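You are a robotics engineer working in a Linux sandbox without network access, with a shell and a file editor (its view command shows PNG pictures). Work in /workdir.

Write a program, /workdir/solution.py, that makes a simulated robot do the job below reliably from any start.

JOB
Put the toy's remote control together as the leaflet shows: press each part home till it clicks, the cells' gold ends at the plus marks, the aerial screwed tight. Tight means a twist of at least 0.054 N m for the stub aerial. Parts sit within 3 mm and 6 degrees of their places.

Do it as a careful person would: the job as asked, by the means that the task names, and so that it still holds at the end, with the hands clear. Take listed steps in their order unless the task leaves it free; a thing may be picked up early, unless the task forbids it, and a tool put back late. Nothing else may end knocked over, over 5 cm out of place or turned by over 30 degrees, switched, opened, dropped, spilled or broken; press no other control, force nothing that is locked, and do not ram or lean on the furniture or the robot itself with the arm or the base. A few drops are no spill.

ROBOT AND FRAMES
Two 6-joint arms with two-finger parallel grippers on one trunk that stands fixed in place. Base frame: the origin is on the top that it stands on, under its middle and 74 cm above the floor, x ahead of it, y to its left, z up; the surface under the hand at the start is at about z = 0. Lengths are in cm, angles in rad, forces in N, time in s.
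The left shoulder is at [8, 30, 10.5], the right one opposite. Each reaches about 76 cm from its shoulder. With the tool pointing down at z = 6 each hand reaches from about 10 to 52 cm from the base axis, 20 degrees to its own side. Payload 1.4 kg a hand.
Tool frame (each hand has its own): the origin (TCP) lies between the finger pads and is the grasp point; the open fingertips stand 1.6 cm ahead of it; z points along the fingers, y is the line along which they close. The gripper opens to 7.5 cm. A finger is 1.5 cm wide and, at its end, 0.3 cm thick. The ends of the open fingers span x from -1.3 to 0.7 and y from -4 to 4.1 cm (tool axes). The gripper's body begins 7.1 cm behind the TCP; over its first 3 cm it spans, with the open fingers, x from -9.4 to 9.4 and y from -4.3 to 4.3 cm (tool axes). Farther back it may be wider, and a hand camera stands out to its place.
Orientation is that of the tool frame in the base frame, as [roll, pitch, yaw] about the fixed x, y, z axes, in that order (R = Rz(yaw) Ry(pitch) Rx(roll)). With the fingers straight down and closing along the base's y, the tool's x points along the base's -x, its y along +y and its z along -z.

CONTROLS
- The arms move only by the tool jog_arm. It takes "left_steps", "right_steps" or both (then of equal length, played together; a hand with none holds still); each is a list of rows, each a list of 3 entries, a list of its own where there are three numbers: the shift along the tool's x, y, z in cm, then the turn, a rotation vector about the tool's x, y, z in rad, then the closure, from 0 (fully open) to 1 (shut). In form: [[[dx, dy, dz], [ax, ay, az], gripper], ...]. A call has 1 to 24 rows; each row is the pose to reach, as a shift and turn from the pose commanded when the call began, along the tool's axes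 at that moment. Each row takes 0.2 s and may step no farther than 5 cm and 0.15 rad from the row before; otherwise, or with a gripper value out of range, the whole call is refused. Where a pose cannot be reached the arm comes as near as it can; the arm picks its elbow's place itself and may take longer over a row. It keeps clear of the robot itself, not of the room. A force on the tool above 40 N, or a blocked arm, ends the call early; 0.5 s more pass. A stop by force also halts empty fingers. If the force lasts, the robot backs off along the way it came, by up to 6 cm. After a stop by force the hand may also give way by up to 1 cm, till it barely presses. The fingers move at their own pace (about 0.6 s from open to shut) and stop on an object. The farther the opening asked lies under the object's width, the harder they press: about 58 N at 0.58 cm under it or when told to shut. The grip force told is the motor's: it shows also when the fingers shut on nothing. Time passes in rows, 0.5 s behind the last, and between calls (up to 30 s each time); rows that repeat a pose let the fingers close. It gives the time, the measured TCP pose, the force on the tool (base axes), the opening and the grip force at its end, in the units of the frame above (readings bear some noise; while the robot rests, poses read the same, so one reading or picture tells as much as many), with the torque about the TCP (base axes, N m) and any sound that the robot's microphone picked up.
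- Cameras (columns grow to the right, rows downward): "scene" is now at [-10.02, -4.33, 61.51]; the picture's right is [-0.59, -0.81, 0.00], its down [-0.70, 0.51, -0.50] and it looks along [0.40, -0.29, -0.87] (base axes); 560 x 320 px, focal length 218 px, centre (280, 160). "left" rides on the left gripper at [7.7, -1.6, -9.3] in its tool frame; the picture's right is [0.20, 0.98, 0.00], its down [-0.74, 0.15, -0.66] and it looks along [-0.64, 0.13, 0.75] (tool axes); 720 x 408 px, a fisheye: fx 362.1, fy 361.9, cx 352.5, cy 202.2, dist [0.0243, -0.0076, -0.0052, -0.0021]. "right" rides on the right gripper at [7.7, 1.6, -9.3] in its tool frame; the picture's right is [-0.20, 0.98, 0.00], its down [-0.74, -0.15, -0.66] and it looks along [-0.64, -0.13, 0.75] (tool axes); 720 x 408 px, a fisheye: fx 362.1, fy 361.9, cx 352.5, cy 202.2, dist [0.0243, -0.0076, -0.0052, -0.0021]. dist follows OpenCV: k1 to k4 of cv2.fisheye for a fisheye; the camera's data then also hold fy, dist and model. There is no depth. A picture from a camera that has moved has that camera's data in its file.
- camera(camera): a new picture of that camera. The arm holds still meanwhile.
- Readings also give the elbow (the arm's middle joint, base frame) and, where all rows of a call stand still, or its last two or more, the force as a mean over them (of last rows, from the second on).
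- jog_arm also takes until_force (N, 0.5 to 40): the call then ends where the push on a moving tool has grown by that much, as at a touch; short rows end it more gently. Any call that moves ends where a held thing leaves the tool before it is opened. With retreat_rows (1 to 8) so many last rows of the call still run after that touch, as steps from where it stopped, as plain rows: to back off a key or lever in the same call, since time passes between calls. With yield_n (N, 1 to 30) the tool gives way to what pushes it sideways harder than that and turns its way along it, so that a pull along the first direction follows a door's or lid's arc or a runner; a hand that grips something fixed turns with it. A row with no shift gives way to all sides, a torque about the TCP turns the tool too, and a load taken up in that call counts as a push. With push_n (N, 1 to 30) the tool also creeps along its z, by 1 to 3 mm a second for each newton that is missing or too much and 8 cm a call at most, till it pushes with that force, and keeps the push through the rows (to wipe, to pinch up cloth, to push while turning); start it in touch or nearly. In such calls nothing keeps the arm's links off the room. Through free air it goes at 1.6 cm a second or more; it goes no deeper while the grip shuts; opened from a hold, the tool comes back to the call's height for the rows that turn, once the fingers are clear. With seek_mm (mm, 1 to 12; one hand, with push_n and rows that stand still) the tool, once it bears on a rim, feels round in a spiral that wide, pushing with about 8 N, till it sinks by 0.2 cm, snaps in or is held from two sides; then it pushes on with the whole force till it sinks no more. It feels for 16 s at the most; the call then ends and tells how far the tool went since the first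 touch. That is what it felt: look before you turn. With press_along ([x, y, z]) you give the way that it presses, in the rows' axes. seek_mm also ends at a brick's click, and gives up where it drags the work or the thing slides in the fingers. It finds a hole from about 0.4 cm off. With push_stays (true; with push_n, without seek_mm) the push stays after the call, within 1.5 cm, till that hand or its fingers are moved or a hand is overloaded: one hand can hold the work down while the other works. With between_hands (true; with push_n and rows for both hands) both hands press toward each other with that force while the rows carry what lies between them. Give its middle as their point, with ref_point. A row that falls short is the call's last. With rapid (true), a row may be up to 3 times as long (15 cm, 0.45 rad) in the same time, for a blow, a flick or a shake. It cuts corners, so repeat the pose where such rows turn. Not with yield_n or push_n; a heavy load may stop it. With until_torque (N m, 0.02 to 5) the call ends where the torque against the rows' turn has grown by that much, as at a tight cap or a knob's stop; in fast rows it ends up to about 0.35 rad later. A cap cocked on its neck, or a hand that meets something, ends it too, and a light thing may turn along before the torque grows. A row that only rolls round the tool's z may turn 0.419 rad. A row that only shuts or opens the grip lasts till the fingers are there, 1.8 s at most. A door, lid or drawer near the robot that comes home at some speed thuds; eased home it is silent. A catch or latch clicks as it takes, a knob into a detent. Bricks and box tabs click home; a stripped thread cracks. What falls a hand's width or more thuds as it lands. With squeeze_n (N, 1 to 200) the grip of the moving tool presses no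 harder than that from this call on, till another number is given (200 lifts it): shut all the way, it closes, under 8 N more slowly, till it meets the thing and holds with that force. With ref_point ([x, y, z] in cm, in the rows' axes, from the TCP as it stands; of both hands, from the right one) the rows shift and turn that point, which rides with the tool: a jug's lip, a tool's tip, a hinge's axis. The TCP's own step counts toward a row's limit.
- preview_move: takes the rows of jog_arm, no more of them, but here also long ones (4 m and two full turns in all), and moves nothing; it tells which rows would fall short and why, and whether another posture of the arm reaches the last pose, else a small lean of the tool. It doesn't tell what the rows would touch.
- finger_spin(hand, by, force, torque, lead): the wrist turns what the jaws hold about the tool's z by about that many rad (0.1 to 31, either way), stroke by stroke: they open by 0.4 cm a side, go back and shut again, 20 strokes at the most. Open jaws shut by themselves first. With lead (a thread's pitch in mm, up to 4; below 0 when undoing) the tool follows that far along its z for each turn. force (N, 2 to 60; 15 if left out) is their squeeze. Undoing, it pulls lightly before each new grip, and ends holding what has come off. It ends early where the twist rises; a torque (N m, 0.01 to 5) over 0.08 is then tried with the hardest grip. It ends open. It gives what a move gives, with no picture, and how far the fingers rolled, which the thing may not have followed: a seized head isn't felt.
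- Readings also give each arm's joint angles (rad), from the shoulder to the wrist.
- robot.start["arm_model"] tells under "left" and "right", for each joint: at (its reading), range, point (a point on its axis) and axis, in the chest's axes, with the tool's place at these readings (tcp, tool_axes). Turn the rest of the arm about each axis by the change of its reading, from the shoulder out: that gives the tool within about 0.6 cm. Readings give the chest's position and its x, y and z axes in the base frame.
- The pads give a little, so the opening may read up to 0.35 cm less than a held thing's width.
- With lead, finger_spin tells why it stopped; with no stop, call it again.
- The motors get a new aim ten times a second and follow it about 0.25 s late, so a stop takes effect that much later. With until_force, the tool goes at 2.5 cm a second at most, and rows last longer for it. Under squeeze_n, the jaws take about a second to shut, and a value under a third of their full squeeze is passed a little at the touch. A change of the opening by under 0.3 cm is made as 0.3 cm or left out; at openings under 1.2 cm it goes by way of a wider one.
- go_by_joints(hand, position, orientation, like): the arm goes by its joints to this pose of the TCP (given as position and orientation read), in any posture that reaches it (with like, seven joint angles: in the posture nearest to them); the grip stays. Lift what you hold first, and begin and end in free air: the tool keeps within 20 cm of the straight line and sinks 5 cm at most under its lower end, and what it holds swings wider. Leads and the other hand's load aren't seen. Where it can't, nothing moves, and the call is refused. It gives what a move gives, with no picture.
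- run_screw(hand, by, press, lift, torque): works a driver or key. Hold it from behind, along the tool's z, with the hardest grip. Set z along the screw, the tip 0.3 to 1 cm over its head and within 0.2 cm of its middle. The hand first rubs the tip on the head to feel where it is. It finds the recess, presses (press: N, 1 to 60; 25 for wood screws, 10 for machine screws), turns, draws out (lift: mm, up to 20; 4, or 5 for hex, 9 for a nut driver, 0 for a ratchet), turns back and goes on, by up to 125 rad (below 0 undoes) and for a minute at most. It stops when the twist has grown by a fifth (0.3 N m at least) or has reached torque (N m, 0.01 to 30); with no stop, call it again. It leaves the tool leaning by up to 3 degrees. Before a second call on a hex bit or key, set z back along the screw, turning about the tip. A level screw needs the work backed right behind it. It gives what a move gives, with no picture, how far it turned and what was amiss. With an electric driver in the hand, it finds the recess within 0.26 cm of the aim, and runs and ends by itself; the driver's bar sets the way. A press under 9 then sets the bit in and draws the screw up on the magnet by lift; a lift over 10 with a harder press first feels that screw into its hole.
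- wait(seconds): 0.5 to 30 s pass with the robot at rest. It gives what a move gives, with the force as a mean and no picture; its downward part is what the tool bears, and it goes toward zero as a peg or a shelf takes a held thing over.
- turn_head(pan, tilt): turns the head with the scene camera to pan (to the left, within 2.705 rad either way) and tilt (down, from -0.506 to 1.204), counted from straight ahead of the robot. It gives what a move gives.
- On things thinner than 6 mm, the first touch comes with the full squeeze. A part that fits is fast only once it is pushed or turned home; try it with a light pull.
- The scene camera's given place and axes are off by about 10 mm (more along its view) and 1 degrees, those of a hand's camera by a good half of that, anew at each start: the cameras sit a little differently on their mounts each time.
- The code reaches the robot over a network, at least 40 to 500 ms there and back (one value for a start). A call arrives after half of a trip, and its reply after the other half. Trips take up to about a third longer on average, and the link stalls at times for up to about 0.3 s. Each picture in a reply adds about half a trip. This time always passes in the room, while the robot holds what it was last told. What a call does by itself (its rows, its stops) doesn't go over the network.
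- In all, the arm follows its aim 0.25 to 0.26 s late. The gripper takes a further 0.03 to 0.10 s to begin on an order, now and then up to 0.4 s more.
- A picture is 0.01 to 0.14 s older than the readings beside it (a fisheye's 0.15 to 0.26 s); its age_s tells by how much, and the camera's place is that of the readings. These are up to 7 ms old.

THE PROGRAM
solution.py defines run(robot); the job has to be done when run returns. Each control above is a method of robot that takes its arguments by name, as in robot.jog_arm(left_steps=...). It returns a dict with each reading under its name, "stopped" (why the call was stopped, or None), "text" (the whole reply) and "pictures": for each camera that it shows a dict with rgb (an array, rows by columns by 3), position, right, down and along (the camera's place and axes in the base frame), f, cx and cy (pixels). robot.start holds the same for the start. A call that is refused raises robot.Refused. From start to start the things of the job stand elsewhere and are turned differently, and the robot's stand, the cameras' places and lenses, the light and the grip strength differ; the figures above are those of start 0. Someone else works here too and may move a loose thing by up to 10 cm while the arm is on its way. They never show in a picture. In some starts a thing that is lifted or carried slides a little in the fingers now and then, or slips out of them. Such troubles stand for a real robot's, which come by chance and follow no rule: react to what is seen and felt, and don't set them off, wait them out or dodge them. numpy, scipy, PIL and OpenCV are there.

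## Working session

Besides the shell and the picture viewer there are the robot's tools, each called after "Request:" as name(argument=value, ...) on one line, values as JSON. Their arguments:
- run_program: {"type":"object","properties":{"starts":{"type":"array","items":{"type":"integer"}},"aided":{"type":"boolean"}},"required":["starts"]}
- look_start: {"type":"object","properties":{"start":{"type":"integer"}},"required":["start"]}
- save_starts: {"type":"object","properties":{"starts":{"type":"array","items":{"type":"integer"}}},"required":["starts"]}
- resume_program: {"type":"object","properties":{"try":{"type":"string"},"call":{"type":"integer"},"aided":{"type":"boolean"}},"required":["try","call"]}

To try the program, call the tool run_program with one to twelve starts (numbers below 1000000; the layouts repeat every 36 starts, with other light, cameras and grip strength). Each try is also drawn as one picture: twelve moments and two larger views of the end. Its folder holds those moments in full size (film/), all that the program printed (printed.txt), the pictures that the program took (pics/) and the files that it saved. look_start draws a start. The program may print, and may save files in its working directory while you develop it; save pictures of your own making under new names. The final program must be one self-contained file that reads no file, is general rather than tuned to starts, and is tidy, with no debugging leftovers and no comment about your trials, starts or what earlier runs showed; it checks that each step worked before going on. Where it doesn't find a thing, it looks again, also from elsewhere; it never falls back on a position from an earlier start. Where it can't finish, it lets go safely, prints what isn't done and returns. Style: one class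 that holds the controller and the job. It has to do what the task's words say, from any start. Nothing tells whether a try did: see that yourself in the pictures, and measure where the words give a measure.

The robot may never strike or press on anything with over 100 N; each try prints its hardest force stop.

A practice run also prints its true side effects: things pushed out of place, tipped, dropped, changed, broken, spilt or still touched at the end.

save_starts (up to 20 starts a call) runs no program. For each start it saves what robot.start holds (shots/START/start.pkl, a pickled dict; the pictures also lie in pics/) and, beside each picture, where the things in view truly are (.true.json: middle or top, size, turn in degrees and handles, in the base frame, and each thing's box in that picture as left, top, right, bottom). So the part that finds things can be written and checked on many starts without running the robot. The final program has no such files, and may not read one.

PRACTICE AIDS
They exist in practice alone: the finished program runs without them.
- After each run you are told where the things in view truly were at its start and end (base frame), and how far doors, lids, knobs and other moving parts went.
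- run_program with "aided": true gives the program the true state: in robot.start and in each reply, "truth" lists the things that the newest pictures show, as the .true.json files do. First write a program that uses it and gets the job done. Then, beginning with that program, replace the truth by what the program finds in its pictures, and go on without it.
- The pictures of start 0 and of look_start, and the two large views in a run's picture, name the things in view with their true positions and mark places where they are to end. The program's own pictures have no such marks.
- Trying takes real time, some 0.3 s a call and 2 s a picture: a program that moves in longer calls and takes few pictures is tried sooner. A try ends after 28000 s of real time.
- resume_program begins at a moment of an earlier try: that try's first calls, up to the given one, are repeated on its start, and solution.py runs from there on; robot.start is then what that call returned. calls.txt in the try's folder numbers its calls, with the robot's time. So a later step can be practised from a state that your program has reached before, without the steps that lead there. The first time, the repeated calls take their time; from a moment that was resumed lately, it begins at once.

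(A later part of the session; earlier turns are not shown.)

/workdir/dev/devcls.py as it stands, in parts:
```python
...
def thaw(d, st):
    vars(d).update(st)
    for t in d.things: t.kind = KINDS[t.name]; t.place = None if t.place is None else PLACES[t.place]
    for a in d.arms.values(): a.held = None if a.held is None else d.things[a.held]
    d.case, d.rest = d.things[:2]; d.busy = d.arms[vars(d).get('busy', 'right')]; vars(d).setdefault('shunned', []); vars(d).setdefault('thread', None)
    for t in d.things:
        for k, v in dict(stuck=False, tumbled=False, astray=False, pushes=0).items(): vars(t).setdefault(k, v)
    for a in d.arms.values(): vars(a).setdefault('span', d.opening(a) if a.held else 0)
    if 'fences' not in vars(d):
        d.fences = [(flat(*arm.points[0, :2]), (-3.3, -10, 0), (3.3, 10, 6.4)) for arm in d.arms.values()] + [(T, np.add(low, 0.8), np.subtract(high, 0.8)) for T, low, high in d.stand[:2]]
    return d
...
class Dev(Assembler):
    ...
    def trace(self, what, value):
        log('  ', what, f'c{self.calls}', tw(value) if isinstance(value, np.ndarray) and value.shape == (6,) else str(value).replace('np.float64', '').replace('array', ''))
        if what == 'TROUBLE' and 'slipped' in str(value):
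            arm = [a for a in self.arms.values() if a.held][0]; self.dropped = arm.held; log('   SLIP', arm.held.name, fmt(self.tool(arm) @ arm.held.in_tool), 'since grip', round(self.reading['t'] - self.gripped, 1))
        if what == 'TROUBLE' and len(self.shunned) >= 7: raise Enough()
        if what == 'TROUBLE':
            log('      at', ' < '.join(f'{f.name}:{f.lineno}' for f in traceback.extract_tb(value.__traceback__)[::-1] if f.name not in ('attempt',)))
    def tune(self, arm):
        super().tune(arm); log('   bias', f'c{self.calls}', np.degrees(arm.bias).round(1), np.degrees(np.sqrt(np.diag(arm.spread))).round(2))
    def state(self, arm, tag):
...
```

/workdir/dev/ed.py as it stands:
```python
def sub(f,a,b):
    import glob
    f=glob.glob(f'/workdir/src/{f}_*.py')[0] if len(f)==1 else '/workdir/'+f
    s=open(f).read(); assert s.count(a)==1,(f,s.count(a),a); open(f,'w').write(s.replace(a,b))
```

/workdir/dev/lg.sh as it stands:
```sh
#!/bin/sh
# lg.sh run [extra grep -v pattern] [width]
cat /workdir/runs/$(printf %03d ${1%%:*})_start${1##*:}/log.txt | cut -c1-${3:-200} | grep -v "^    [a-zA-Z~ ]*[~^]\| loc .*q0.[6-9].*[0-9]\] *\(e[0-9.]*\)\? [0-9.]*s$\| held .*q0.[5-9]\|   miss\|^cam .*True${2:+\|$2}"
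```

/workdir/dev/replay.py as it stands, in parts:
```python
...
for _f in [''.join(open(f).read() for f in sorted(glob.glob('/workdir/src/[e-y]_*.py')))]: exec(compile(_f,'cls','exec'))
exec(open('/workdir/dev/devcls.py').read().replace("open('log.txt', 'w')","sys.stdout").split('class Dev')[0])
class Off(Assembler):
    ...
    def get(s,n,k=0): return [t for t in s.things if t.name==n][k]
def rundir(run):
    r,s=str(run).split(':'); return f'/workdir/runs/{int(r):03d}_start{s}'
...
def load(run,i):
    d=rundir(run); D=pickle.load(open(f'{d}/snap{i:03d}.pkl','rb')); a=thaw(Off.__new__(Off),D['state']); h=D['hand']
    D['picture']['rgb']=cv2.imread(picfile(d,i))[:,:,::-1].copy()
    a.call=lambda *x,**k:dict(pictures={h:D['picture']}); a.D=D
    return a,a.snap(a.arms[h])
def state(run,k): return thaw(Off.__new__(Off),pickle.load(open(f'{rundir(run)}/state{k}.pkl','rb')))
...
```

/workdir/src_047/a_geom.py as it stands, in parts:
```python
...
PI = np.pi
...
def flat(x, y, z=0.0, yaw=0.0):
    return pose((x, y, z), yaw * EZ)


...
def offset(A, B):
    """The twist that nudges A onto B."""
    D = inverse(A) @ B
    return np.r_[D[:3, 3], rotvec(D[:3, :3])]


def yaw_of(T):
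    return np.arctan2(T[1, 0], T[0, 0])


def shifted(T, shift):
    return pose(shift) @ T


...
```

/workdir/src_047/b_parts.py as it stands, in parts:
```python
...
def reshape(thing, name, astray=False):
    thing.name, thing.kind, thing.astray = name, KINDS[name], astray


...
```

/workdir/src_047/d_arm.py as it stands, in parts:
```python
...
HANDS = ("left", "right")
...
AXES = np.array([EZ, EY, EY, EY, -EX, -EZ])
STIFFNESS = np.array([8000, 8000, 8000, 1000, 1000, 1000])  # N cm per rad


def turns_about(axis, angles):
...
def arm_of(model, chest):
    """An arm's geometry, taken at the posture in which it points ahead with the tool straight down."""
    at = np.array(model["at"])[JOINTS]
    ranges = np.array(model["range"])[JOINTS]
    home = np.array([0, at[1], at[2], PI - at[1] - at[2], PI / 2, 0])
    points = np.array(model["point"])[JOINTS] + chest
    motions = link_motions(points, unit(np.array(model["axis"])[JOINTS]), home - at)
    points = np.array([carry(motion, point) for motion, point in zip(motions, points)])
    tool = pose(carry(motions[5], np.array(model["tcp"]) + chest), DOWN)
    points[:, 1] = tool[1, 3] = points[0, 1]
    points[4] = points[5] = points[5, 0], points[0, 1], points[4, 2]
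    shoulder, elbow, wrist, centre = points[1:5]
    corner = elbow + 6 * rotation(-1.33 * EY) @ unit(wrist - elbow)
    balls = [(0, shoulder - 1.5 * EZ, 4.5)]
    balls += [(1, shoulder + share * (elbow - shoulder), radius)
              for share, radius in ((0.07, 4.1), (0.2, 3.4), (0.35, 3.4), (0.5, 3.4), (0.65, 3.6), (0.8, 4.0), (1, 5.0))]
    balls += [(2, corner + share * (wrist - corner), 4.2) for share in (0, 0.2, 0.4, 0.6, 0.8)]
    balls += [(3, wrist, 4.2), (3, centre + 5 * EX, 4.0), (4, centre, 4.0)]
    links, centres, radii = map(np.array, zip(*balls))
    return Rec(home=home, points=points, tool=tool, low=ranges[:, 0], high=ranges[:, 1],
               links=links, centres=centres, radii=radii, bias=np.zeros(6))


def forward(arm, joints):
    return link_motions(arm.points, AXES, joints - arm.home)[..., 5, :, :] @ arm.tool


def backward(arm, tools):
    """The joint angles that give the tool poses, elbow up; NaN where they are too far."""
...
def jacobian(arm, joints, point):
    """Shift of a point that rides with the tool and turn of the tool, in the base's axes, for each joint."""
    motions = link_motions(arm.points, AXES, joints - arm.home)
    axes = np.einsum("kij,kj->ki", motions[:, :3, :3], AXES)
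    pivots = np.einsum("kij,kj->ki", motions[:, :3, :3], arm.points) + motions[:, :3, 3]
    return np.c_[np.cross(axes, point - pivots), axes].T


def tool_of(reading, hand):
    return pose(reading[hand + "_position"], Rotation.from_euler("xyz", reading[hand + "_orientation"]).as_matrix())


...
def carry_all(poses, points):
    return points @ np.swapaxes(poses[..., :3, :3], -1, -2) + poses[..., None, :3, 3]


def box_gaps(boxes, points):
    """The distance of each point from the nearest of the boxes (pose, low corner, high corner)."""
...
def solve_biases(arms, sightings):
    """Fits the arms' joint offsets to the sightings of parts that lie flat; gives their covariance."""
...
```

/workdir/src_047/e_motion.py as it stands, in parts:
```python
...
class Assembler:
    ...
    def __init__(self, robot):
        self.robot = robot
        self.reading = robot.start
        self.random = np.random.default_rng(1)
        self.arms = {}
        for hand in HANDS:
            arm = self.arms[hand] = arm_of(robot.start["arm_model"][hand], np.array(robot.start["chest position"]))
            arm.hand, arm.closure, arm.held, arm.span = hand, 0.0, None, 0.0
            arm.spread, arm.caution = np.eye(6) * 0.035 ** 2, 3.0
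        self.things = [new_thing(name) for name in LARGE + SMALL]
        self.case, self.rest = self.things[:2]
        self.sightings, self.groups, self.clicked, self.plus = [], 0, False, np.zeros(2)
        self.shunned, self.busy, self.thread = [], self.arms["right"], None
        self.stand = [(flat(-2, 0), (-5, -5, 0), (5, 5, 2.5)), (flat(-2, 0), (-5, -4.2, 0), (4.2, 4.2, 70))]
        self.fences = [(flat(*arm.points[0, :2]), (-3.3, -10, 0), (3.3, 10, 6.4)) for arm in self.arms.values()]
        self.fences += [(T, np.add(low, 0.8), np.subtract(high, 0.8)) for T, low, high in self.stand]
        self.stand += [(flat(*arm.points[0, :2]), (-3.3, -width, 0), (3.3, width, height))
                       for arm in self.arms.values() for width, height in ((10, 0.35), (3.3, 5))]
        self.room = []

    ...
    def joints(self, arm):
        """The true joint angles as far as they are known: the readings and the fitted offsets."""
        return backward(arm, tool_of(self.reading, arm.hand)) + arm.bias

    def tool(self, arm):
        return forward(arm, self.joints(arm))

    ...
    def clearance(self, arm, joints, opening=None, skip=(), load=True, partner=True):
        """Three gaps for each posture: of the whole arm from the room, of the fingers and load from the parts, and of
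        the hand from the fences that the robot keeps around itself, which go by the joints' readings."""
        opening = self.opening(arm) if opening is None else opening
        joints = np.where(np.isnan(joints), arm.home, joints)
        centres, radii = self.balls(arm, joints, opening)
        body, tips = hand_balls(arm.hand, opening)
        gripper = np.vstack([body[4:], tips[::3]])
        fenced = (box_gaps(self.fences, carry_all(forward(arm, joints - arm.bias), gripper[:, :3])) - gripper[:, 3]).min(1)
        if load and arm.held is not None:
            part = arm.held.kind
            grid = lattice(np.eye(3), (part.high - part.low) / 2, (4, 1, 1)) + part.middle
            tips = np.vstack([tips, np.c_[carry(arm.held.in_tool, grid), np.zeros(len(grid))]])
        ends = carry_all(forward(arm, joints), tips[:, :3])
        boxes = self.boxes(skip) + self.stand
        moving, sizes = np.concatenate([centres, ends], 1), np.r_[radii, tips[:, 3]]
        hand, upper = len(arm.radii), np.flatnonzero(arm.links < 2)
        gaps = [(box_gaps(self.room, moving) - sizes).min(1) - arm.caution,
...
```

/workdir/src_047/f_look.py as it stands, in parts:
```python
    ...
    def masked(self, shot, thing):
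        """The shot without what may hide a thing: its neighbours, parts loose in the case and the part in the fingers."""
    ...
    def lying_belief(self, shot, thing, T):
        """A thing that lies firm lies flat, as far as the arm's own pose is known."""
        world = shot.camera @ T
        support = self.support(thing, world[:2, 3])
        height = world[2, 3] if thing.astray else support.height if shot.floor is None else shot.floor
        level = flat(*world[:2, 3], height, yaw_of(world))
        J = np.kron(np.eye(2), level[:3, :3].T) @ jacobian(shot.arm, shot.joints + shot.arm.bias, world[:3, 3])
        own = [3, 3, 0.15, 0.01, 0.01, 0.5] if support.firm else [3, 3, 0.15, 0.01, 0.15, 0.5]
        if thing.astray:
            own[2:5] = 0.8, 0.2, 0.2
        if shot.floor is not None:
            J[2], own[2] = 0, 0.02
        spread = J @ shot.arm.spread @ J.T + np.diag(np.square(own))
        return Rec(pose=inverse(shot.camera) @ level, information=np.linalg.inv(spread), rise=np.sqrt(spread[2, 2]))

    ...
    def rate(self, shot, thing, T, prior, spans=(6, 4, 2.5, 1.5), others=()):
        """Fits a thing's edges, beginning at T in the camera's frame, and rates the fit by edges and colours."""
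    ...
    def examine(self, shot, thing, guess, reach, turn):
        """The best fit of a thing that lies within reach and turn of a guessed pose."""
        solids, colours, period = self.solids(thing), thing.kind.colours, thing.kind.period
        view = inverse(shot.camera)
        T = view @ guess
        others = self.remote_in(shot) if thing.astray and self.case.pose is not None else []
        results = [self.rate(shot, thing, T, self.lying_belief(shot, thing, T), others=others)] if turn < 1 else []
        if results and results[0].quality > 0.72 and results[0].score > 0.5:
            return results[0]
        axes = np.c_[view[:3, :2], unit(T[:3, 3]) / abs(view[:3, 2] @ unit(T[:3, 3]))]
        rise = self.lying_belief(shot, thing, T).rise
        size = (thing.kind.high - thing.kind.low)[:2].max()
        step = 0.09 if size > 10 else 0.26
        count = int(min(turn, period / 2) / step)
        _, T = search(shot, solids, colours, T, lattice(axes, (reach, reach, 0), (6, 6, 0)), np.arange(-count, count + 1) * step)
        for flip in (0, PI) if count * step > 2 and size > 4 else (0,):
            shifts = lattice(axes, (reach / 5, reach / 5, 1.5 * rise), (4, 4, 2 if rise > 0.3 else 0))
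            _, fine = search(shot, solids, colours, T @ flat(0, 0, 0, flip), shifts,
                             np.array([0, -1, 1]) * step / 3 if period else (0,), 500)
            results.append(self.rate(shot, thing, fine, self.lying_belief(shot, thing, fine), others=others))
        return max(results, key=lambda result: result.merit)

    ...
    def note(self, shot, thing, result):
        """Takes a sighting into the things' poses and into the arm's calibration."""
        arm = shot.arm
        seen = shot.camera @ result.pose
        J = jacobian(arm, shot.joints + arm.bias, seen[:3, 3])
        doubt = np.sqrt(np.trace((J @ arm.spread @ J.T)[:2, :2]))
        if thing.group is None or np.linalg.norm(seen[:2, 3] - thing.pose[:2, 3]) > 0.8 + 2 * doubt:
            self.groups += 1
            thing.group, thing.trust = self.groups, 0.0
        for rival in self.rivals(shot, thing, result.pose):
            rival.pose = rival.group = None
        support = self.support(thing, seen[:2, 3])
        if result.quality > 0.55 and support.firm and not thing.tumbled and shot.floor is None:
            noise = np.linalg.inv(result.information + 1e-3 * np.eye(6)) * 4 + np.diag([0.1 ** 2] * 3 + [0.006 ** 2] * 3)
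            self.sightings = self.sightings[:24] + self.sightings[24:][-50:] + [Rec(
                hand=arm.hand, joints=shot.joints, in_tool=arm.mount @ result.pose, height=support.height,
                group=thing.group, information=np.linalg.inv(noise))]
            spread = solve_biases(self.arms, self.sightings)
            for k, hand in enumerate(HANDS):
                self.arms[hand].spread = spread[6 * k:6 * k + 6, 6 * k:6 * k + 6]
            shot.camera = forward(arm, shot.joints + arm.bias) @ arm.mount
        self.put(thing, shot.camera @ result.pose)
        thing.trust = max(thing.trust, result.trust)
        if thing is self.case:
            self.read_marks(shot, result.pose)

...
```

```bash
cd /workdir; sed -n 100,165p src/d_arm.py; grep -n "points\[" src/[e-j]*.py | cut -c1-150; grep -n "spread" src/*.py | cut -c1-160
```

```text
        for z, radius in ((1.45, 0.15), (1.0, 0.2), (0.4, 0.25), (-0.3, 0.3), (-1.2, 0.4), (-2.3, 0.6), (-3.7, 0.9)):
            far = -0.4 - 0.9 * (TIP - z)
            fingers += [(x, y * (opening / 2 + radius), z, radius) for x in np.linspace(far + radius, 0.72 - radius, 4)]
    return np.array(body), np.array(fingers)


def arm_balls(arm, joints):
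    motions = link_motions(arm.points, AXES, joints - arm.home)
    links = motions[..., arm.links, :, :]
    return (links[..., :3, :3] @ arm.centres[..., None])[..., 0] + links[..., :3, 3], motions[..., 5, :, :] @ arm.tool


def carry_all(poses, points):
    return points @ np.swapaxes(poses[..., :3, :3], -1, -2) + poses[..., None, :3, 3]


def box_gaps(boxes, points):
    """The distance of each point from the nearest of the boxes (pose, low corner, high corner)."""
    gaps = np.full(points.shape[:-1], np.inf)
    for T, low, high in boxes:
        beyond = abs(carry(inverse(T), points) - np.add(high, low) / 2) - np.subtract(high, low) / 2
        gaps = np.minimum(gaps, np.linalg.norm(np.maximum(beyond, 0), axis=-1) + np.minimum(beyond.max(-1), 0))
    return gaps


def column(T, low, high):
    """A box drawn out upward and downward, for gaps as seen from above."""
    return flat(*T[:2, 3], 0, yaw_of(T)), (*low[:2], -99), (*high[:2], 99)


def ball_gaps(centres, radii, others, other_radii):
    return (np.linalg.norm(centres[..., :, None, :] - others[..., None, :, :], axis=-1)
            - radii[:, None] - other_radii).min((-1, -2))


def glide(start, goal, count):
    """Poses on the straight way between two poses, the first one left out."""
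    turn = rotvec(goal[:3, :3] @ start[:3, :3].T)
    return np.array([pose(start[:3, 3] + share * (goal[:3, 3] - start[:3, 3]), rotation(share * turn) @ start[:3, :3])
                     for share in np.arange(1, count + 1) / count])


def within_reach(arm, tool):
    """The tool leant outward about its fingertips, as little as the wrist needs."""
    tips = pose(carry(tool, TIP * EZ))
    axis = unit(np.cross(tips[:3, 3] - arm.points[0], EZ))
    tools = np.array([tips @ pose(turn=lean * axis) @ inverse(tips) @ tool for lean in np.arange(0, 0.45, 0.05)])
    return tools[np.argmax(leeway(arm, backward(arm, tools)) > 0.02)]


def paced(poses, stride):
    """Rows along a dense path that keep within a row's limits and begin and end gently."""
    steps = np.array([offset(a, b) for a, b in zip(poses, poses[1:])])
    effort = np.maximum(np.linalg.norm(steps[:, :3], axis=1) / stride, np.linalg.norm(steps[:, 3:], axis=1) / 0.13)
    total = np.r_[0, np.cumsum(effort + 1e-9)]
    count = int(np.ceil(total[-1] + min(total[-1], 1.5)))
    pace = np.minimum(1, (np.minimum(np.arange(count), np.arange(count)[::-1]) + 1) / 2.5)
    rows = []
    for along in np.cumsum(pace) / pace.sum() * total[-1]:
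        k = min(np.searchsorted(total, along) - 1, len(steps) - 1)
        rows.append(nudge(poses[k], steps[k] * (along - total[k]) / (total[k + 1] - total[k])))
    return rows


def solve_biases(arms, sightings):
    """Fits the arms' joint offsets to the sightings of parts that lie flat; gives their covariance."""
src/e_motion.py:25:        self.fences = [(flat(*arm.points[0, :2]), (-3.3, -10, 0), (3.3, 10, 6.4)) for arm in self.arms.values()]
src/e_motion.py:27:        self.stand += [(flat(*arm.points[0, :2]), (-3.3, -width, 0), (3.3, width, height))
src/e_motion.py:89:                (centres[:, hand - 1, :2] - arm.points[0, :2]) @ (1, 1j) * np.exp(-1j * joints[:, 0]) - 6]
src/e_motion.py:97:            gaps.append(ball_gaps(moving, sizes, other.points[1] + np.outer((-1.5, 4, 9), EZ), np.full(3, 7.5)))
src/f_look.py:244:        bearing = np.arctan2(*(point - arm.points[0])[1::-1])
src/i_find.py:36:        return sorted(self.arms.values(), key=lambda arm: np.linalg.norm(arm.points[0, :2] - point[:2]))
src/i_find.py:54:        reach = np.min([np.linalg.norm(GROUND - arm.points[0] * (1, 1, 0), axis=2) for arm in self.arms.values()], 0)
src/i_find.py:102:        for thing in sorted(self.things[:len(LARGE)], key=lambda t: abs(np.linalg.norm(t.pose[:2, 3] - arm.points[0, :2]) - 28)
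src/b_parts.py:7:# Each colour against the table's: brightness, red over green, blue over green (as logs), spread of the hue.
src/c_vision.py:30:    for tag, l, r, b, spread in TONES:
src/c_vision.py:31:        misfit = ((light - l) / 0.3) ** 2 + ((red - r) ** 2 + (blue - b) ** 2) / spread ** 2
src/e_motion.py:19:            arm.spread, arm.caution = np.eye(6) * 0.035 ** 2, 3.0
src/f_look.py:76:        spread = J @ shot.arm.spread @ J.T + np.diag(np.square(own))
src/f_look.py:77:        return Rec(pose=inverse(shot.camera) @ level, information=np.linalg.inv(spread), rise=np.sqrt(spread[2, 2]))
src/f_look.py:207:        doubt = np.sqrt(np.trace((J @ arm.spread @ J.T)[:2, :2]))
src/f_look.py:219:            spread = solve_biases(self.arms, self.sightings)
src/f_look.py:221:                self.arms[hand].spread = spread[6 * k:6 * k + 6, 6 * k:6 * k + 6]
```

```bash
cd /workdir; dev/lg.sh 47:137 | awk '/^STEP 10/{p=1} /^STEP 12/{p=0} p' | cut -c1-175 | head -90
```

```text
STEP 10 face cover CHECKPOINT 431
   plan c433 ('face cover', 'right', (0.0), (0.0), ([24., -6.]))
   touch c441 24.59 -26.93 0.21 -178.72 -0.65 -147.77 F 1.0 -0.4 2.8 o 5.44
   floor c441 -0.06510824361244238
   grip c446 3.71 56.6 [0.7, 0.6, -0.4]
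   hold c446 [-0.08, 0.04, -0.17] [0.1, 0.4, -0.3]
   touch c450 12.08 -9.49 0.01 -0.5 -0.94 27.68 F 0.4 -0.8 2.9 o 3.71
   plan c455 ('face cover', 'left', (0.0), (0.0), None)
   touch c467 12.78 -10.0 0.06 -178.7 0.11 -155.05 F -0.1 -0.9 3.3 o 5.41
   floor c467 -0.11339751225035877
   grip c473 3.74 56.9 [0.8, 0.1, 0.3]
   hold c473 [-0.1, 0.0, -0.17] [0.1, 0.3, 0.0]
   touch c485 -0.07 1.18 2.43 0.16 0.04 -0.22 F -1.3 0.1 3.6 o 3.74
   TAP c486 -0.07 1.18 2.43 -0.24 -1.28 0.03 F -1.3 0.1 3.6 o 3.74
      truth [([-0.05, 1.21, 3.2], [2.3, 4.1], -180, 2)]
   press c487 -0.12 1.19 2.1 -0.24 -1.34 0.03 F -1.2 1.1 9.5 o 3.74
   press c488 -0.14 1.15 2.06 -0.35 -1.35 0.04 F 1.0 0.1 2.2 o 3.74
   TAP c489 -0.08 1.2 2.03 -0.43 -4.62 -0.1 F 1.0 0.1 2.2 o 3.74
      truth [([-0.14, 1.16, 2.8], [1.4, 4.1], -180, 5)]
   touch c492 0.12 1.06 2.07 0.09 -0.2 0.08 F -0.9 -1.1 4.3 o 3.74
   TAP c493 -0.12 1.21 2.1 0.01 -4.53 -0.03 F -0.9 -1.1 4.3 o 3.74
      truth [([-0.05, 1.21, 2.8], [1.4, 4.1], -180, 5)]
   touch c496 0.08 1.21 2.18 -0.01 -0.13 0.19 F -1.4 -0.7 4.3 o 3.71
   TAP c497 -0.1 1.22 2.09 -0.25 -4.03 -0.09 F -1.4 -0.7 4.3 o 3.71
      truth [([-0.05, 1.21, 2.8], [1.5, 4.1], -180, 4)]
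   touch c499 0.06 1.28 2.24 0.01 0.07 0.04 F -0.7 -0.2 3.7 o 3.71
   TAP c500 -0.07 1.22 2.09 -0.03 -3.51 -0.11 F -0.7 -0.2 3.7 o 3.71
      truth [([-0.05, 1.21, 2.9], [1.7, 4.2], -180, 4)]
   touch c502 0.24 1.11 2.32 0.17 -0.35 -0.23 F 0.4 -0.3 4.9 o 3.71
   TAP c503 -0.07 1.23 2.38 0.68 -1.58 -0.04 F 0.4 -0.3 4.9 o 3.71
      truth [([-0.05, 1.21, 3.1], [2.0, 4.1], -180, 3)]
   touch c506 -0.08 1.25 2.49 -0.24 0.41 -0.23 F 1.8 -1.3 4.7 o 3.71
   TAP c507 -0.06 1.22 2.47 -0.01 -0.75 -0.37 F 1.8 -1.3 4.7 o 3.71
      truth [([-0.05, 1.21, 3.2], [2.2, 4.1], -180, 2)]
   touch c509 -0.03 1.15 2.52 0.12 0.03 0.07 F 1.1 -0.9 3.5 o 3.71
   TAP c510 -0.08 1.2 2.52 -0.11 -0.62 0.29 F 1.1 -0.9 3.5 o 3.71
      truth [([-0.05, 1.21, 3.2], [2.3, 4.1], -179, 1)]
   press c511 0.35 1.27 0.97 0.06 -0.92 0.4 F -0.9 1.4 8.9 o 3.71
   press c512 0.34 1.38 0.81 0.22 -0.8 0.4 F -0.6 -0.9 12.5 o 3.74
   press c513 0.39 1.35 0.73 0.33 -0.92 0.36 F -0.6 0.2 17.0 o 3.74
   press c514 0.08 1.28 1.04 -0.05 -0.28 0.34 F -0.6 -1.0 2.7 o 3.74
   press c515 0.35 1.32 0.8 0.28 -0.86 0.32 F -1.6 1.8 11.7 o 3.74
   press c516 0.41 1.4 0.7 0.27 -0.91 0.38 F -1.5 1.5 15.9 o 3.74
   press c517 0.44 1.37 0.64 0.33 -0.92 0.36 F -2.0 0.6 20.6 o 3.74
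   press c518 0.49 1.35 0.55 0.44 -1.04 0.31 F -1.0 1.6 24.6 o 3.74
   press c519 0.52 1.36 0.5 0.44 -1.27 0.31 F -1.8 1.9 28.2 o 3.74
   press c520 0.13 1.28 1.0 -0.05 -0.39 0.33 F -1.1 0.3 1.4 o 3.74
   tips c530 [-0.11, -0.07, -1.11] [0.3, -0.5, -0.2]
   tips c532 [-0.05, 0.01, -1.03] [-0.5, 0.0, 0.0]
   touch c533 -1.46 1.16 3.32 179.49 -0.01 179.96 F 0.5 -0.5 3.2 o 1.33
   press c534 -1.47 1.18 3.22 179.38 0.05 179.96 F 1.3 -0.1 10.7 o 1.33
   press c535 -1.4 1.28 3.16 179.38 0.04 -179.87 F -0.5 0.3 13.7 o 1.33
   press c536 -1.43 1.28 3.09 179.26 -0.01 -179.87 F -1.2 0.7 17.5 o 1.33
   press c537 -1.42 1.3 3.03 179.15 -0.01 -179.88 F -0.7 0.0 22.3 o 1.33
   press c538 -1.46 1.33 2.92 179.15 -0.13 -179.87 F -0.1 0.1 25.5 o 1.33
   press c539 -1.64 1.4 2.66 178.86 -0.76 -179.98 F -1.3 0.5 28.0 o 1.33
   press c540 -1.44 1.24 3.25 179.67 0.03 -179.92 F 0.4 -0.3 6.7 o 1.33
   TROUBLE c542 the face cover does not sit home
      at fasten:2146 < fit_part:2188
   tips c554 [0.09, 0.2, -1.06] [0.1, -0.4, -0.4]
   tips c556 [0.02, 0.01, -0.74] [0.1, -0.2, -0.3]
   touch c557 -1.56 1.2 3.36 -179.88 0.15 -179.75 F 0.4 0.5 4.5 o 1.33
   press c558 -1.54 1.14 3.19 -179.99 0.05 -179.88 F -1.4 0.8 10.1 o 1.33
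   press c559 -1.57 1.06 3.12 -179.48 -0.1 -179.79 F -0.4 -0.1 13.1 o 1.33
   press c560 -1.62 1.03 3.01 -179.25 -0.1 -179.8 F -0.7 0.2 17.1 o 1.33
   press c561 -1.69 0.89 2.85 -179.14 -0.21 -179.76 F -0.2 -0.2 20.8 o 1.33
   press c562 -1.71 0.71 2.62 -178.56 0.0 -179.68 F -1.9 0.3 26.2 o 1.33
   press c563 -1.75 0.59 2.24 -178.04 0.17 -179.61 F -1.1 0.7 26.6 o 1.33
   press c564 -1.54 1.16 3.29 -179.66 -0.22 -179.8 F -1.3 -1.9 1.5 o 1.33
   TROUBLE c566 the face cover does not sit home
      at fasten:2146 < fit_part:2188
   plan c572 ('face cover', 'right', (0.37800832046334004), (1.5390453808894526e-10), ([24., -6.]))
   grip c583 3.74 57.3 [-0.2, 1.1, 2.2]
   hold c583 [0.03, 0.07, -0.05] [0.4, -0.1, 0.0]
   pull c586 ((-0.06), [(0.96), (0.94)])
   sticks True [([-0.12, 1.16, 4.0], [2.5, 5.4], 179, 5)]
   TROUBLE c589 the face cover sticks in the case
      at pick:1631 < fetch:1523 < bring:2110 < fit_part:2184
   tips c602 [0.16, 0.06, -0.81] [-0.1, -0.6, -0.5]
   tips c604 [0.21, -0.11, -1.08] [-0.1, -0.2, -0.2]
   tips c606 [-0.01, 0.07, -0.97] [-0.3, -0.1, -0.1]
   touch c607 -1.5 1.24 3.4 179.68 0.07 -179.9 F -1.8 1.4 3.1 o 1.33
   press c608 -1.47 1.18 3.22 179.85 -0.06 -179.92 F 0.3 -1.3 9.2 o 1.33
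   press c609 -1.56 1.11 3.15 -179.92 -0.12 -179.82 F 0.1 0.5 13.8 o 1.33
   press c610 -1.59 1.06 3.05 -179.76 -0.31 -179.79 F -1.6 1.0 17.5 o 1.33
   press c611 -1.65 0.98 2.95 -179.35 -0.32 -179.75 F -1.4 0.1 21.5 o 1.33
   press c612 -1.7 0.71 2.57 -178.95 -0.26 -179.69 F -1.2 1.8 26.3 o 1.33
   press c613 -1.74 0.62 2.24 -178.55 -0.08 -179.67 F -1.1 0.6 28.5 o 1.33
   press c614 -1.61 1.22 3.29 179.73 -0.18 -179.71 F 0.6 -0.6 4.8 o 1.33
DONE face cover calls 185 cpu 18 t 1435 [([-0.14, 1.16, 2.7], [1.3, 4.2], -180, 6)]
```

```bash
cd /workdir; grep -h "loc .* face cover" runs/047_start137/log.txt | head -14 | cut -c1-110; echo;  grep -h "loc .* face cover" runs/047_start142/log.txt | head -14 | cut -c1-110; cat dev/cat.py; sed -n 1,58p src/b_parts.py
```

```text
 loc 25 l face cover q0.77 s0.48 n77 [28.34, -26.95, -0.22, -0.11, 0.12, 5.3] e1.8 0.8s
 loc 39 r face cover q0.75 s0.62 n294 [28.48, -26.46, -0.06, -0.99, -0.34, 5.04] e1.7 0.2s
 loc 41 r face cover q0.83 s0.55 n383 [28.25, -26.67, 0.03, 0.02, -0.31, 4.83] e1.9 0.1s
 loc 43 r face cover q0.72 s0.70 n337 [27.32, -26.74, -0.09, -0.37, 0.14, 4.45] e2.8 0.2s
 loc 45 r face cover q0.78 s0.62 n348 [27.52, -26.66, 0.01, -0.42, 0.08, 4.27] e2.6 0.1s
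 loc 47 r face cover q0.74 s0.69 n375 [27.29, -26.91, 0.03, 1.79, -0.2, 4.54] e2.8 0.1s
 loc 70 r face cover q0.78 s0.67 n212 [27.37, -27.13, 0.2, -0.06, 0.37, 4.31] e2.7 0.1s
 loc 78 r face cover q0.78 s0.65 n394 [27.18, -27.02, -0.09, 0.16, 0.44, 4.59] e2.9 0.2s
 loc 253 r face cover q0.78 s0.64 n196 [27.67, -26.63, -0.03, -0.61, 0.29, 4.84] e2.4 0.1s
 loc 433 r face cover q0.70 s0.68 n312 [27.16, -27.14, 0.13, -0.47, 0.95, 4.4] e3.0 0.2s
 loc 436 r face cover q0.70 s0.67 n332 [27.1, -27.17, -0.01, -0.7, 0.97, 4.35] e3.0 0.2s
 loc 439 r face cover q0.69 s0.69 n373 [27.07, -27.04, -0.02, -0.69, 0.89, 4.64] e3.0 0.2s
 loc 439 r face cover q0.71 s0.68 n380 [27.09, -27.05, -0.05, -1.06, 0.76, 4.66] e3.0 0.1s
 loc 455 r face cover q0.86 s0.69 n486 [24.68, -6.01, -0.05, 0.17, -0.04, -2.35] e2.3 0.1s

 loc 23 l face cover q0.80 s0.53 n65 [18.66, -29.07, -0.11, 0.3, -0.55, -100.54] e0.5 0.7s
 loc 345 r face cover q0.66 s0.74 n423 [18.34, -28.7, -0.15, -0.08, -0.71, -100.83] e0.5 0.3s
 loc 350 r face cover q0.74 s0.59 n406 [18.58, -28.87, 0.07, -0.32, -0.88, -100.67] e0.3 0.3s
 loc 352 r face cover q0.71 s0.59 n352 [18.59, -28.84, 0.06, -0.3, -1.11, -100.84] e0.3 0.3s
 loc 352 r face cover q0.71 s0.59 n356 [18.61, -28.82, 0.01, -0.01, -0.89, -100.81] e0.3 0.1s
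# cat.py scale crop run:start:ids ...
import sys,os,cv2,numpy as np
exec(open('/workdir/dev/replay.py').read())
sc=float(sys.argv[1]); mode=sys.argv[2]; ims=[]
for spec in sys.argv[3:]:
  run_,ids=spec.rsplit(':',1); d=rundir(run_)
  for i in ids.split(','):
    raw=i.endswith('r'); cl=i.endswith('c'); i=int(i.rstrip('rc')); a,shot=load(run_,i); F=[]
    try:
        f=open(f'{d}/fit{i:03d}.pkl','rb')
        while not raw: F.append(pickle.load(f))
    except (EOFError,FileNotFoundError): pass
    F=[(n,a.solids(a.case) if n=='case' else KINDS[n].solids,T) for n,s,T in F]
    F=list({(n,)+tuple((T[:3,3]/3).round()):(n,s,T) for n,s,T in F}.values())
    items=[visible_edges(shot,s,T,[(b[1],b[2]) for b in F if b[0]!=n],0.12/sc).pixels for n,s,T in F]
    crop=None if mode=='auto' and items else [0,0,720,408] if mode in('full','auto') else [int(v) for v in mode.split(',')]
    ims.append(draw(classes(shot)[:,:,::-1] if cl else a.D['picture']['rgb'],items[-1:] if crop is None else items,crop,sc,text=f'{run_}:{i}'))
cv2.imwrite('/workdir/pics/m.png',sheet(ims,1560))


# ---------------------------------------------------------------- the parts

TABLE, NAVY, PALE, DARK, RED, ORANGE, SKY, GREEN, GOLD, STEEL = range(10)

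# Each colour against the table's: brightness, red over green, blue over green (as logs), spread of the hue.
TONES = [(TABLE, 0.05, 0.0, 0.0, 0.05), (TABLE, -0.3, 0.0, 0.0, 0.05), (TABLE, -0.65, -0.03, -0.02, 0.05),
         (NAVY, -0.6, 0.1, 0.54, 0.1), (NAVY, -1.0, -0.02, 0.48, 0.11), (NAVY, -1.55, -0.03, 0.62, 0.15),
         (PALE, 0.4, 0.33, 0.12, 0.07), (PALE, 0.0, 0.29, 0.1, 0.07), (PALE, -0.3, 0.26, 0.08, 0.06),
         (DARK, -0.85, 0.3, 0.13, 0.08), (DARK, -1.3, 0.17, 0.07, 0.1), (DARK, -1.9, 0.3, 0.0, 0.16),
         (RED, -0.55, 1.45, 0.0, 0.2), (RED, -0.9, 1.2, 0.02, 0.18),
         (ORANGE, -0.2, 0.96, -0.59, 0.15), (ORANGE, -0.8, 0.79, -0.46, 0.15), (ORANGE, -1.3, 0.8, -0.4, 0.15),
         (SKY, -0.13, -0.45, 0.49, 0.14), (SKY, -0.7, -0.6, 0.42, 0.14),
         (GREEN, -0.62, -0.6, -0.33, 0.1), (GREEN, -1.1, -0.62, -0.32, 0.1),
         (GREEN, -0.62, -0.27, -0.17, 0.07), (GREEN, -1.0, -0.33, -0.2, 0.07),
         (GOLD, -0.25, 0.47, -0.9, 0.2), (GOLD, -0.7, 0.25, -0.8, 0.2), (GOLD, 0.2, 0.45, -0.5, 0.12)]

BOARD_ROW, CELL_ROW, STUD = 1.15, -1.905, 6.86
RIM, CELL_RADIUS, REST_TOP = 1.15, 0.69, 0.6
TIP, TIP_X, GIVE = 1.6, 0.16, 0.027


def disc(x, y, radius, z, tag=DARK):
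    return rod(x, y, radius, z, z + 0.005, tag)


def case_solids():
    solids = [block(0, 0, 14.9, 6.1, 0, 0.25, NAVY), block(0, -0.74, 14, 0.24, 0, RIM, NAVY),
              rod(0, BOARD_ROW, 0.29, 0.25, 1.17, NAVY), rod(STUD, BOARD_ROW, 0.19, RIM, 3.38, PALE),
              rod(-STUD, BOARD_ROW, 0.2, RIM, 1.62, NAVY)]
    for side in (1, -1):
        solids += [block(side * 6.865, 0, 1.27, 6.2, 0, RIM, NAVY), block(0, side * 2.982, 12.46, 0.236, 0, RIM, NAVY),
                   rod(side * 5.62, BOARD_ROW, 0.4, 0.25, 1.17, NAVY), rod(side * 5.62, BOARD_ROW, 0.18, 1.17, 1.7, NAVY),
                   rod(side * STUD, CELL_ROW, 0.2, RIM, 1.62, NAVY),
                   block(side * 2.81, CELL_ROW, 3.04, 1.24, 0.25, 0.26, PALE)]
        for x in (1.0, 4.62):
            solids.append(block(side * x, CELL_ROW, 0.42, 2.0, 0.25, 0.63, NAVY))
            solids += [block(side * x, CELL_ROW + y, 0.42, 0.25, 0.25, RIM, NAVY) for y in (0.875, -0.875)]
    for x in (-5.61, 0, 5.61):
        tab = block(x, CELL_ROW, 0.54, 1.0, 0.25, 1.58, NAVY)
        solids += [tab, loft(tab.high, block(x, CELL_ROW, 0.08, 1.0, 0, 1.74, PALE).high, PALE)]
    return solids


def board_solids():
    """The sides of the can and of the pins mirror the board, so only their tops show pale."""
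    solids = [block(0, 0, 12.2, 2.9, 0, 0.16, GREEN), block(1.9, 0, 1.62, 1.79, 0.16, 1.07, GREEN),
              block(1.9, 0, 1.62, 1.79, 1.07, 1.08, PALE), rod(0, 0, 0.2, 0.16, 0.63, DARK)]
    for side in (1, -1):
        pins = [(-1.9, side * 0.7)] + [(side * 4.1 + x, y) for x in (0.5, -0.5) for y in (0.5, -0.5)]
        solids += [disc(side * 5.6, 0, 0.19, 0.16)] + [disc(x, y, 0.125, 0.7, PALE) for x, y in pins]
    return solids


def switch_solids(upper_face):
    """Bare metal looks pale or dark as the light falls; only a face that is turned up is always pale."""
    return [upper_face, block(0, 0, 2, 2, 0, 0.9, STEEL), rod(0, 0, 0.51, 0.9, 1.21, DARK, 0.23),
```

```bash
cd /workdir; export OMP_NUM_THREADS=1; python dev/cat.py 1.0 auto 47:137:433,439,455 47:142:345,350,352 47:137:486,554
```

```text
(no output)
```

View /workdir/pics/m.png

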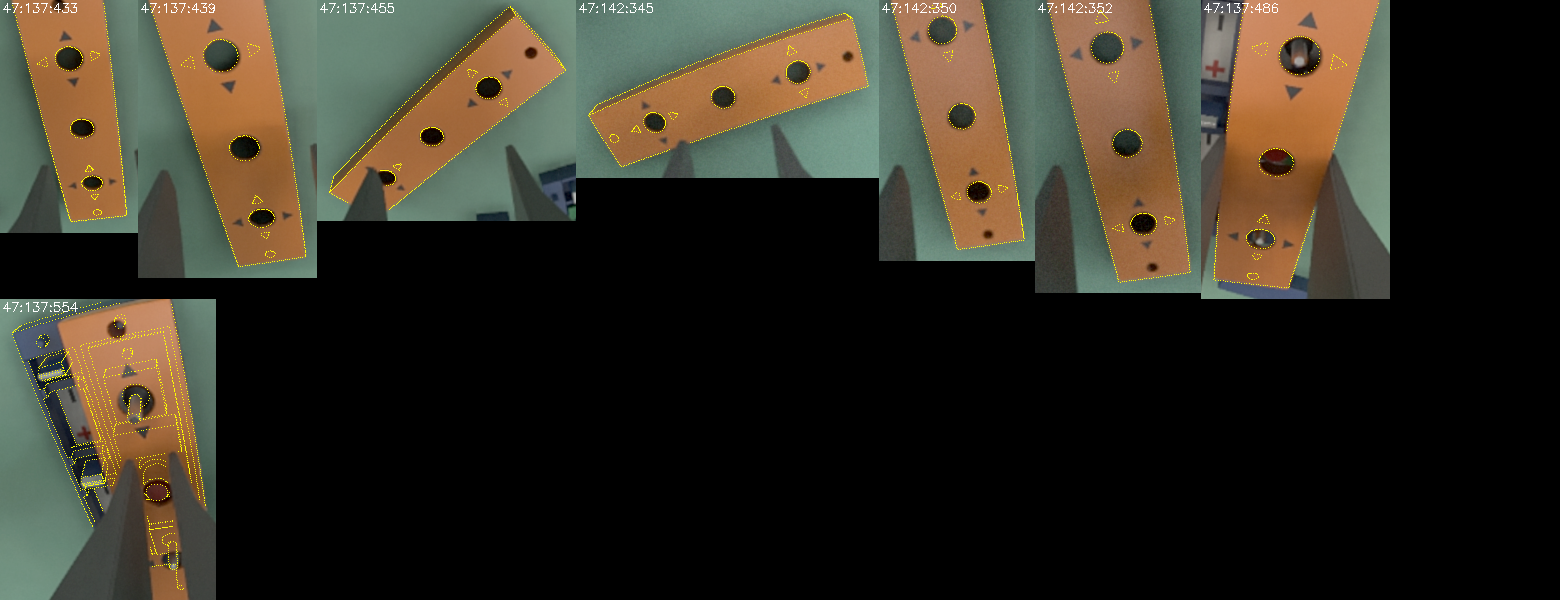

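```bash
cd /workdir; python - <<'E'
exec(open('dev/ed.py').read())
sub('d','''STIFFNESS = np.array([8000, 8000, 8000, 1000, 1000, 1000])  # N cm per rad
''','''STIFFNESS = np.array([8000, 8000, 8000, 1000, 1000, 1000])  # N cm per rad
OFFSETS = np.array([0.011, 0.009, 0.011, 0.052, 0.033, 0.04])  # how far the joints' readings tend to be off
''')
sub('d','''    return Rec(home=home, points=points, tool=tool, low=ranges[:, 0], high=ranges[:, 1],
               links=links, centres=centres, radii=radii, bias=np.zeros(6))
''','''    arm = Rec(home=home, points=points, tool=tool, low=ranges[:, 0], high=ranges[:, 1],
              links=links, centres=centres, radii=radii, bias=np.zeros(6), shift=np.zeros(3))
    errors = np.diag(np.r_[OFFSETS, 0.15, 0.15, 0.2])
    errors[6:, :6] = -jacobian(arm, home, tool[:3, 3])[:3] * OFFSETS
    arm.prior = arm.spread = errors @ errors.T
    return arm


def correct(arm, step):
    """Adds to an arm's errors: the offsets of its joints and a shift of the whole, which about cancel at home."""
    arm.bias, arm.shift = arm.bias + step[:6], arm.shift + step[6:]
    arm.points, arm.centres, arm.tool = arm.points + step[6:], arm.centres + step[6:], shifted(arm.tool, step[6:])
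''')
sub('d','''def tool_of(reading, hand):''','''def sensitivity(arm, joints, point):
    """The same for each of the arm's errors."""
    return np.c_[jacobian(arm, joints, point), np.eye(6, 3)]


def tool_of(reading, hand):''')
s=open('src/d_arm.py').read()
s=s[:s.index('def solve_biases')]+'''def solve_errors(arms, sightings):
    """Fits both arms' errors and their spread to the sightings of parts that lie flat."""
    groups = sorted({s.group for s in sightings})
    size, blocks = 18 + 3 * len(groups), {hand: slice(9 * k, 9 * k + 9) for k, hand in enumerate(HANDS)}
    lying = {}
    for _ in range(3):
        H, pull = 1e-3 * np.eye(size), np.zeros(size)
        for hand, block in blocks.items():
            H[block, block] = np.linalg.inv(arms[hand].prior)
            pull[block] = H[block, block] @ np.r_[arms[hand].bias, arms[hand].shift]
        for s in reversed(sightings):
            joints = s.joints + arms[s.hand].bias
            seen = forward(arms[s.hand], joints) @ s.in_tool
            rest = lying.setdefault(s.group, flat(*seen[:2, 3], s.height, yaw_of(seen)))
            miss = offset(rest, seen)
            J = np.zeros((6, size))
            J[:, blocks[s.hand]] = np.kron(np.eye(2), rest[:3, :3].T) @ sensitivity(arms[s.hand], joints, seen[:3, 3])
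            J[[0, 1, 5], 18 + 3 * groups.index(s.group) + np.arange(3)] = -1
            weight = s.information / (1 + miss @ s.information @ miss / 30)
            H += J.T @ weight @ J
            pull += J.T @ weight @ miss
        spread = np.linalg.inv(H)
        step = -spread @ pull
        for hand, block in blocks.items():
            correct(arms[hand], step[block])
            arms[hand].spread = spread[block, block]
        for group, (x, y, yaw) in zip(groups, step[18:].reshape(-1, 3)):
            lying[group] = lying[group] @ flat(x, y, 0, yaw)
'''
open('src/d_arm.py','w').write(s)
sub('e','''            arm.hand, arm.closure, arm.held, arm.span = hand, 0.0, None, 0.0
            arm.spread, arm.caution = np.eye(6) * 0.035 ** 2, 3.0
''','''            arm.hand, arm.closure, arm.held, arm.span, arm.caution = hand, 0.0, None, 0.0, 3.0
''')
sub('e','backward(arm, tool_of(self.reading, arm.hand)) + arm.bias','backward(arm, shifted(tool_of(self.reading, arm.hand), arm.shift)) + arm.bias')
sub('e','''        fenced = (box_gaps(self.fences, carry_all(forward(arm, joints - arm.bias), gripper[:, :3])) - gripper[:, 3]).min(1)
''','''        as_read = carry_all(forward(arm, joints - arm.bias), gripper[:, :3]) - arm.shift
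        fenced = (box_gaps(self.fences, as_read) - gripper[:, 3]).min(1)
''')
sub('f','@ jacobian(shot.arm, shot.joints','@ sensitivity(shot.arm, shot.joints')
sub('f','J = jacobian(arm, shot.joints','J = sensitivity(arm, shot.joints')
sub('f','''            spread = solve_biases(self.arms, self.sightings)
            for k, hand in enumerate(HANDS):
                self.arms[hand].spread = spread[6 * k:6 * k + 6, 6 * k:6 * k + 6]
''','''            solve_errors(self.arms, self.sightings)
''')
sub('f','''        results = [self.rate(shot, thing, T, self.lying_belief(shot, thing, T), others=others)] if turn < 1 else []
        if results and results[0].quality > 0.72 and results[0].score > 0.5:
            return results[0]
''','''        starts = [T @ flat(0, 0, 0, PI * k) for k in range((turn < 1) * (1 + (thing.name == "face cover")))]
        results = [self.rate(shot, thing, start, self.lying_belief(shot, thing, start), others=others) for start in starts]
        best = max(results, key=lambda result: result.merit, default=None)
        if best is not None and best.quality > 0.72 and best.score > 0.5:
            return best
''')
sub('dev/devcls.py',"np.degrees(np.sqrt(np.diag(arm.spread))).round(2))","arm.shift.round(1), np.degrees(np.sqrt(np.diag(arm.spread)[:6])).round(2))")
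sub('dev/devcls.py',"""    if 'fences' not in vars(d):""","""    for a in d.arms.values():
        if 'shift' not in vars(a):
            a.shift = np.zeros(3); e = np.diag(np.r_[OFFSETS, .15, .15, .2]); e[6:, :6] = -jacobian(a, a.home, a.tool[:3, 3])[:3] * OFFSETS; a.prior = e @ e.T; a.spread = np.diag(np.r_[np.zeros(6), [.01] * 3]) + np.pad(a.spread, (0, 3)); d.old = True
    if 'fences' not in vars(d):""")
E
cat > dev/t_cal.py <<'E'
exec(open('/workdir/dev/replay.py').read())
np.set_printoptions(suppress=True,linewidth=200,precision=2)
data=pickle.load(open('/tmp/bias.pkl','rb'))
for s in range(132,144):
    d=rundir(f'47:{s}'); K=sorted(int(os.path.basename(f)[5:-4]) for f in glob.glob(d+'/state*.pkl')); out=''
    for k in K[3:5]+K[7:8]:
        a=state(f'47:{s}',k); old={h:a.arms[h].bias.copy() for h in HANDS}
        for arm in a.arms.values(): arm.bias=np.zeros(6)
        for _ in range(2): solve_errors(a.arms,a.sightings)
        for h in HANDS:
            S=[x for x in data.get((s,h),[]) if np.linalg.norm(x['it'][:3,3])<12]
            if not S: continue
            arm=a.arms[h]; q=np.array([x['q'] for x in S]); it=np.array([x['it'] for x in S]); c=np.array([x['c'] for x in S])
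            e=(forward(arm,q+arm.bias)@it)[:,:3,3]-c; e0=(forward(arm,q+old[h])@it)[:,:3,3]-arm.shift-c
            out+=f' {h[0]} {np.sqrt((e0[:,:2]**2).sum(1).mean()):.1f}>{np.sqrt((e[:,:2]**2).sum(1).mean()):.2f} z{e[:,2].mean():+.2f}'
        out+=' |'
    print(s,out)
E
export OMP_NUM_THREADS=1; python dev/t_cal.py
cat > /tmp/t7.py <<'E'
exec(open('/workdir/dev/replay.py').read())
for run,ids in (('47:137',(25,39,41,43,70,253,433,439,455)),('47:142',(23,345,350,352))):
  for i in ids:
    a,shot=load(run,i); t=a.get('face cover'); F=open(f'{rundir(run)}/fit{i:03d}.pkl','rb')
    while 1:
        n,_,T=pickle.load(F)
        if n=='face cover': break
    rs=[a.rate(a.masked(shot,t),t,S,a.lying_belief(shot,t,S)) for S in (T,T@flat(0,0,0,PI))]
    print(run,i,[(round(r.quality,2),round(r.score,2),r.count) for r in rs])
E
python /tmp/t7.py | sed 's/np.float64//g'
```

```text
132  l 1.0>0.51 z-0.08 r 0.9>0.23 z+0.45 | l 0.8>0.41 z-0.04 r 0.9>0.29 z+0.43 | l 0.6>0.43 z-0.05 r 0.7>0.41 z+0.12 |
133  l 0.4>0.31 z-0.03 r 0.2>0.23 z-0.06 | l 0.5>0.26 z+0.20 r 0.4>0.20 z+0.19 | l 0.4>0.22 z+0.08 r 0.2>0.18 z+0.01 |
134  l 0.3>1.31 z+0.13 r 2.1>1.08 z+0.20 | l 0.4>1.38 z+0.23 r 2.4>1.60 z+0.30 | l 0.3>1.58 z+0.03 r 2.2>1.20 z+0.05 |
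135  l 0.6>0.28 z+0.37 r 0.4>0.20 z+0.08 | l 0.7>0.43 z+0.33 r 0.3>0.27 z+0.13 | l 0.9>0.43 z+0.09 r 0.6>0.40 z-0.01 |
136  l 0.8>0.24 z+0.22 r 0.7>0.19 z+0.36 | l 0.6>0.18 z+0.26 r 0.7>0.17 z+0.33 | l 0.5>0.27 z+0.05 r 0.6>0.21 z+0.21 |
137  l 1.5>0.44 z-0.11 r 2.7>0.30 z+0.16 | l 2.2>0.41 z+0.11 r 2.8>0.21 z+0.03 | l 2.2>0.42 z+0.06 r 2.6>0.28 z-0.09 |
138  l 1.0>0.72 z+0.26 r 1.5>0.21 z+0.23 | l 1.2>0.28 z+0.35 r 1.6>0.30 z+0.22 | l 1.2>0.23 z+0.00 r 1.4>0.37 z+0.12 |
139  l 1.1>0.43 z-0.04 r 1.1>0.31 z+0.30 | l 0.5>0.19 z+0.41 r 0.8>0.28 z+0.37 | l 0.4>0.33 z+0.08 r 0.8>0.39 z+0.15 |
140  l 0.4>0.27 z+0.23 r 0.6>0.24 z+0.19 | l 0.5>0.23 z+0.45 r 0.7>0.28 z+0.19 | l 0.5>0.29 z+0.18 r 0.6>0.32 z+0.05 |
141  l 0.7>0.15 z+0.37 r 0.6>0.37 z+0.27 | l 0.7>0.53 z+0.38 r 0.5>0.32 z+0.37 | l 0.6>0.54 z+0.03 r 0.4>0.36 z+0.33 |
142  l 0.6>0.20 z+0.03 r 0.6>0.30 z+0.27 | l 0.6>0.41 z+0.07 r 0.7>0.55 z+0.24 | l 0.5>0.27 z-0.05 r 0.5>0.35 z+0.09 |
143  l 0.9>0.14 z+0.08 r 1.3>0.31 z+0.20 | l 1.0>0.13 z+0.12 r 1.3>0.23 z+0.26 | l 0.9>0.15 z-0.00 r 1.3>0.18 z+0.20 |
47:137 25 [((0.75), (0.49), np.int64(76)), ((0.81), (0.46), np.int64(85))]
47:137 39 [((0.76), (0.62), np.int64(295)), ((0.83), (0.61), np.int64(323))]
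47:137 41 [((0.83), (0.55), np.int64(383)), ((0.95), (0.55), np.int64(429))]
47:137 43 [((0.72), (0.71), np.int64(338)), ((0.77), (0.7), np.int64(355))]
47:137 70 [((0.78), (0.67), np.int64(214)), ((0.83), (0.67), np.int64(217))]
47:137 253 [((0.78), (0.64), np.int64(196)), ((0.81), (0.64), np.int64(193))]
47:137 433 [((0.7), (0.68), np.int64(311)), ((0.79), (0.66), np.int64(339))]
47:137 439 [((0.69), (0.68), np.int64(374)), ((0.8), (0.71), np.int64(408))]
47:137 455 [((0.85), (0.69), np.int64(481)), ((0.88), (0.69), np.int64(520))]
47:142 23 [((0.8), (0.52), np.int64(65)), ((0.82), (0.49), np.int64(72))]
47:142 345 [((0.65), (0.74), np.int64(419)), ((0.74), (0.75), np.int64(464))]
47:142 350 [((0.75), (0.59), np.int64(409)), ((0.81), (0.59), np.int64(459))]
47:142 352 [((0.7), (0.59), np.int64(350)), ((0.81), (0.6), np.int64(420))]
```

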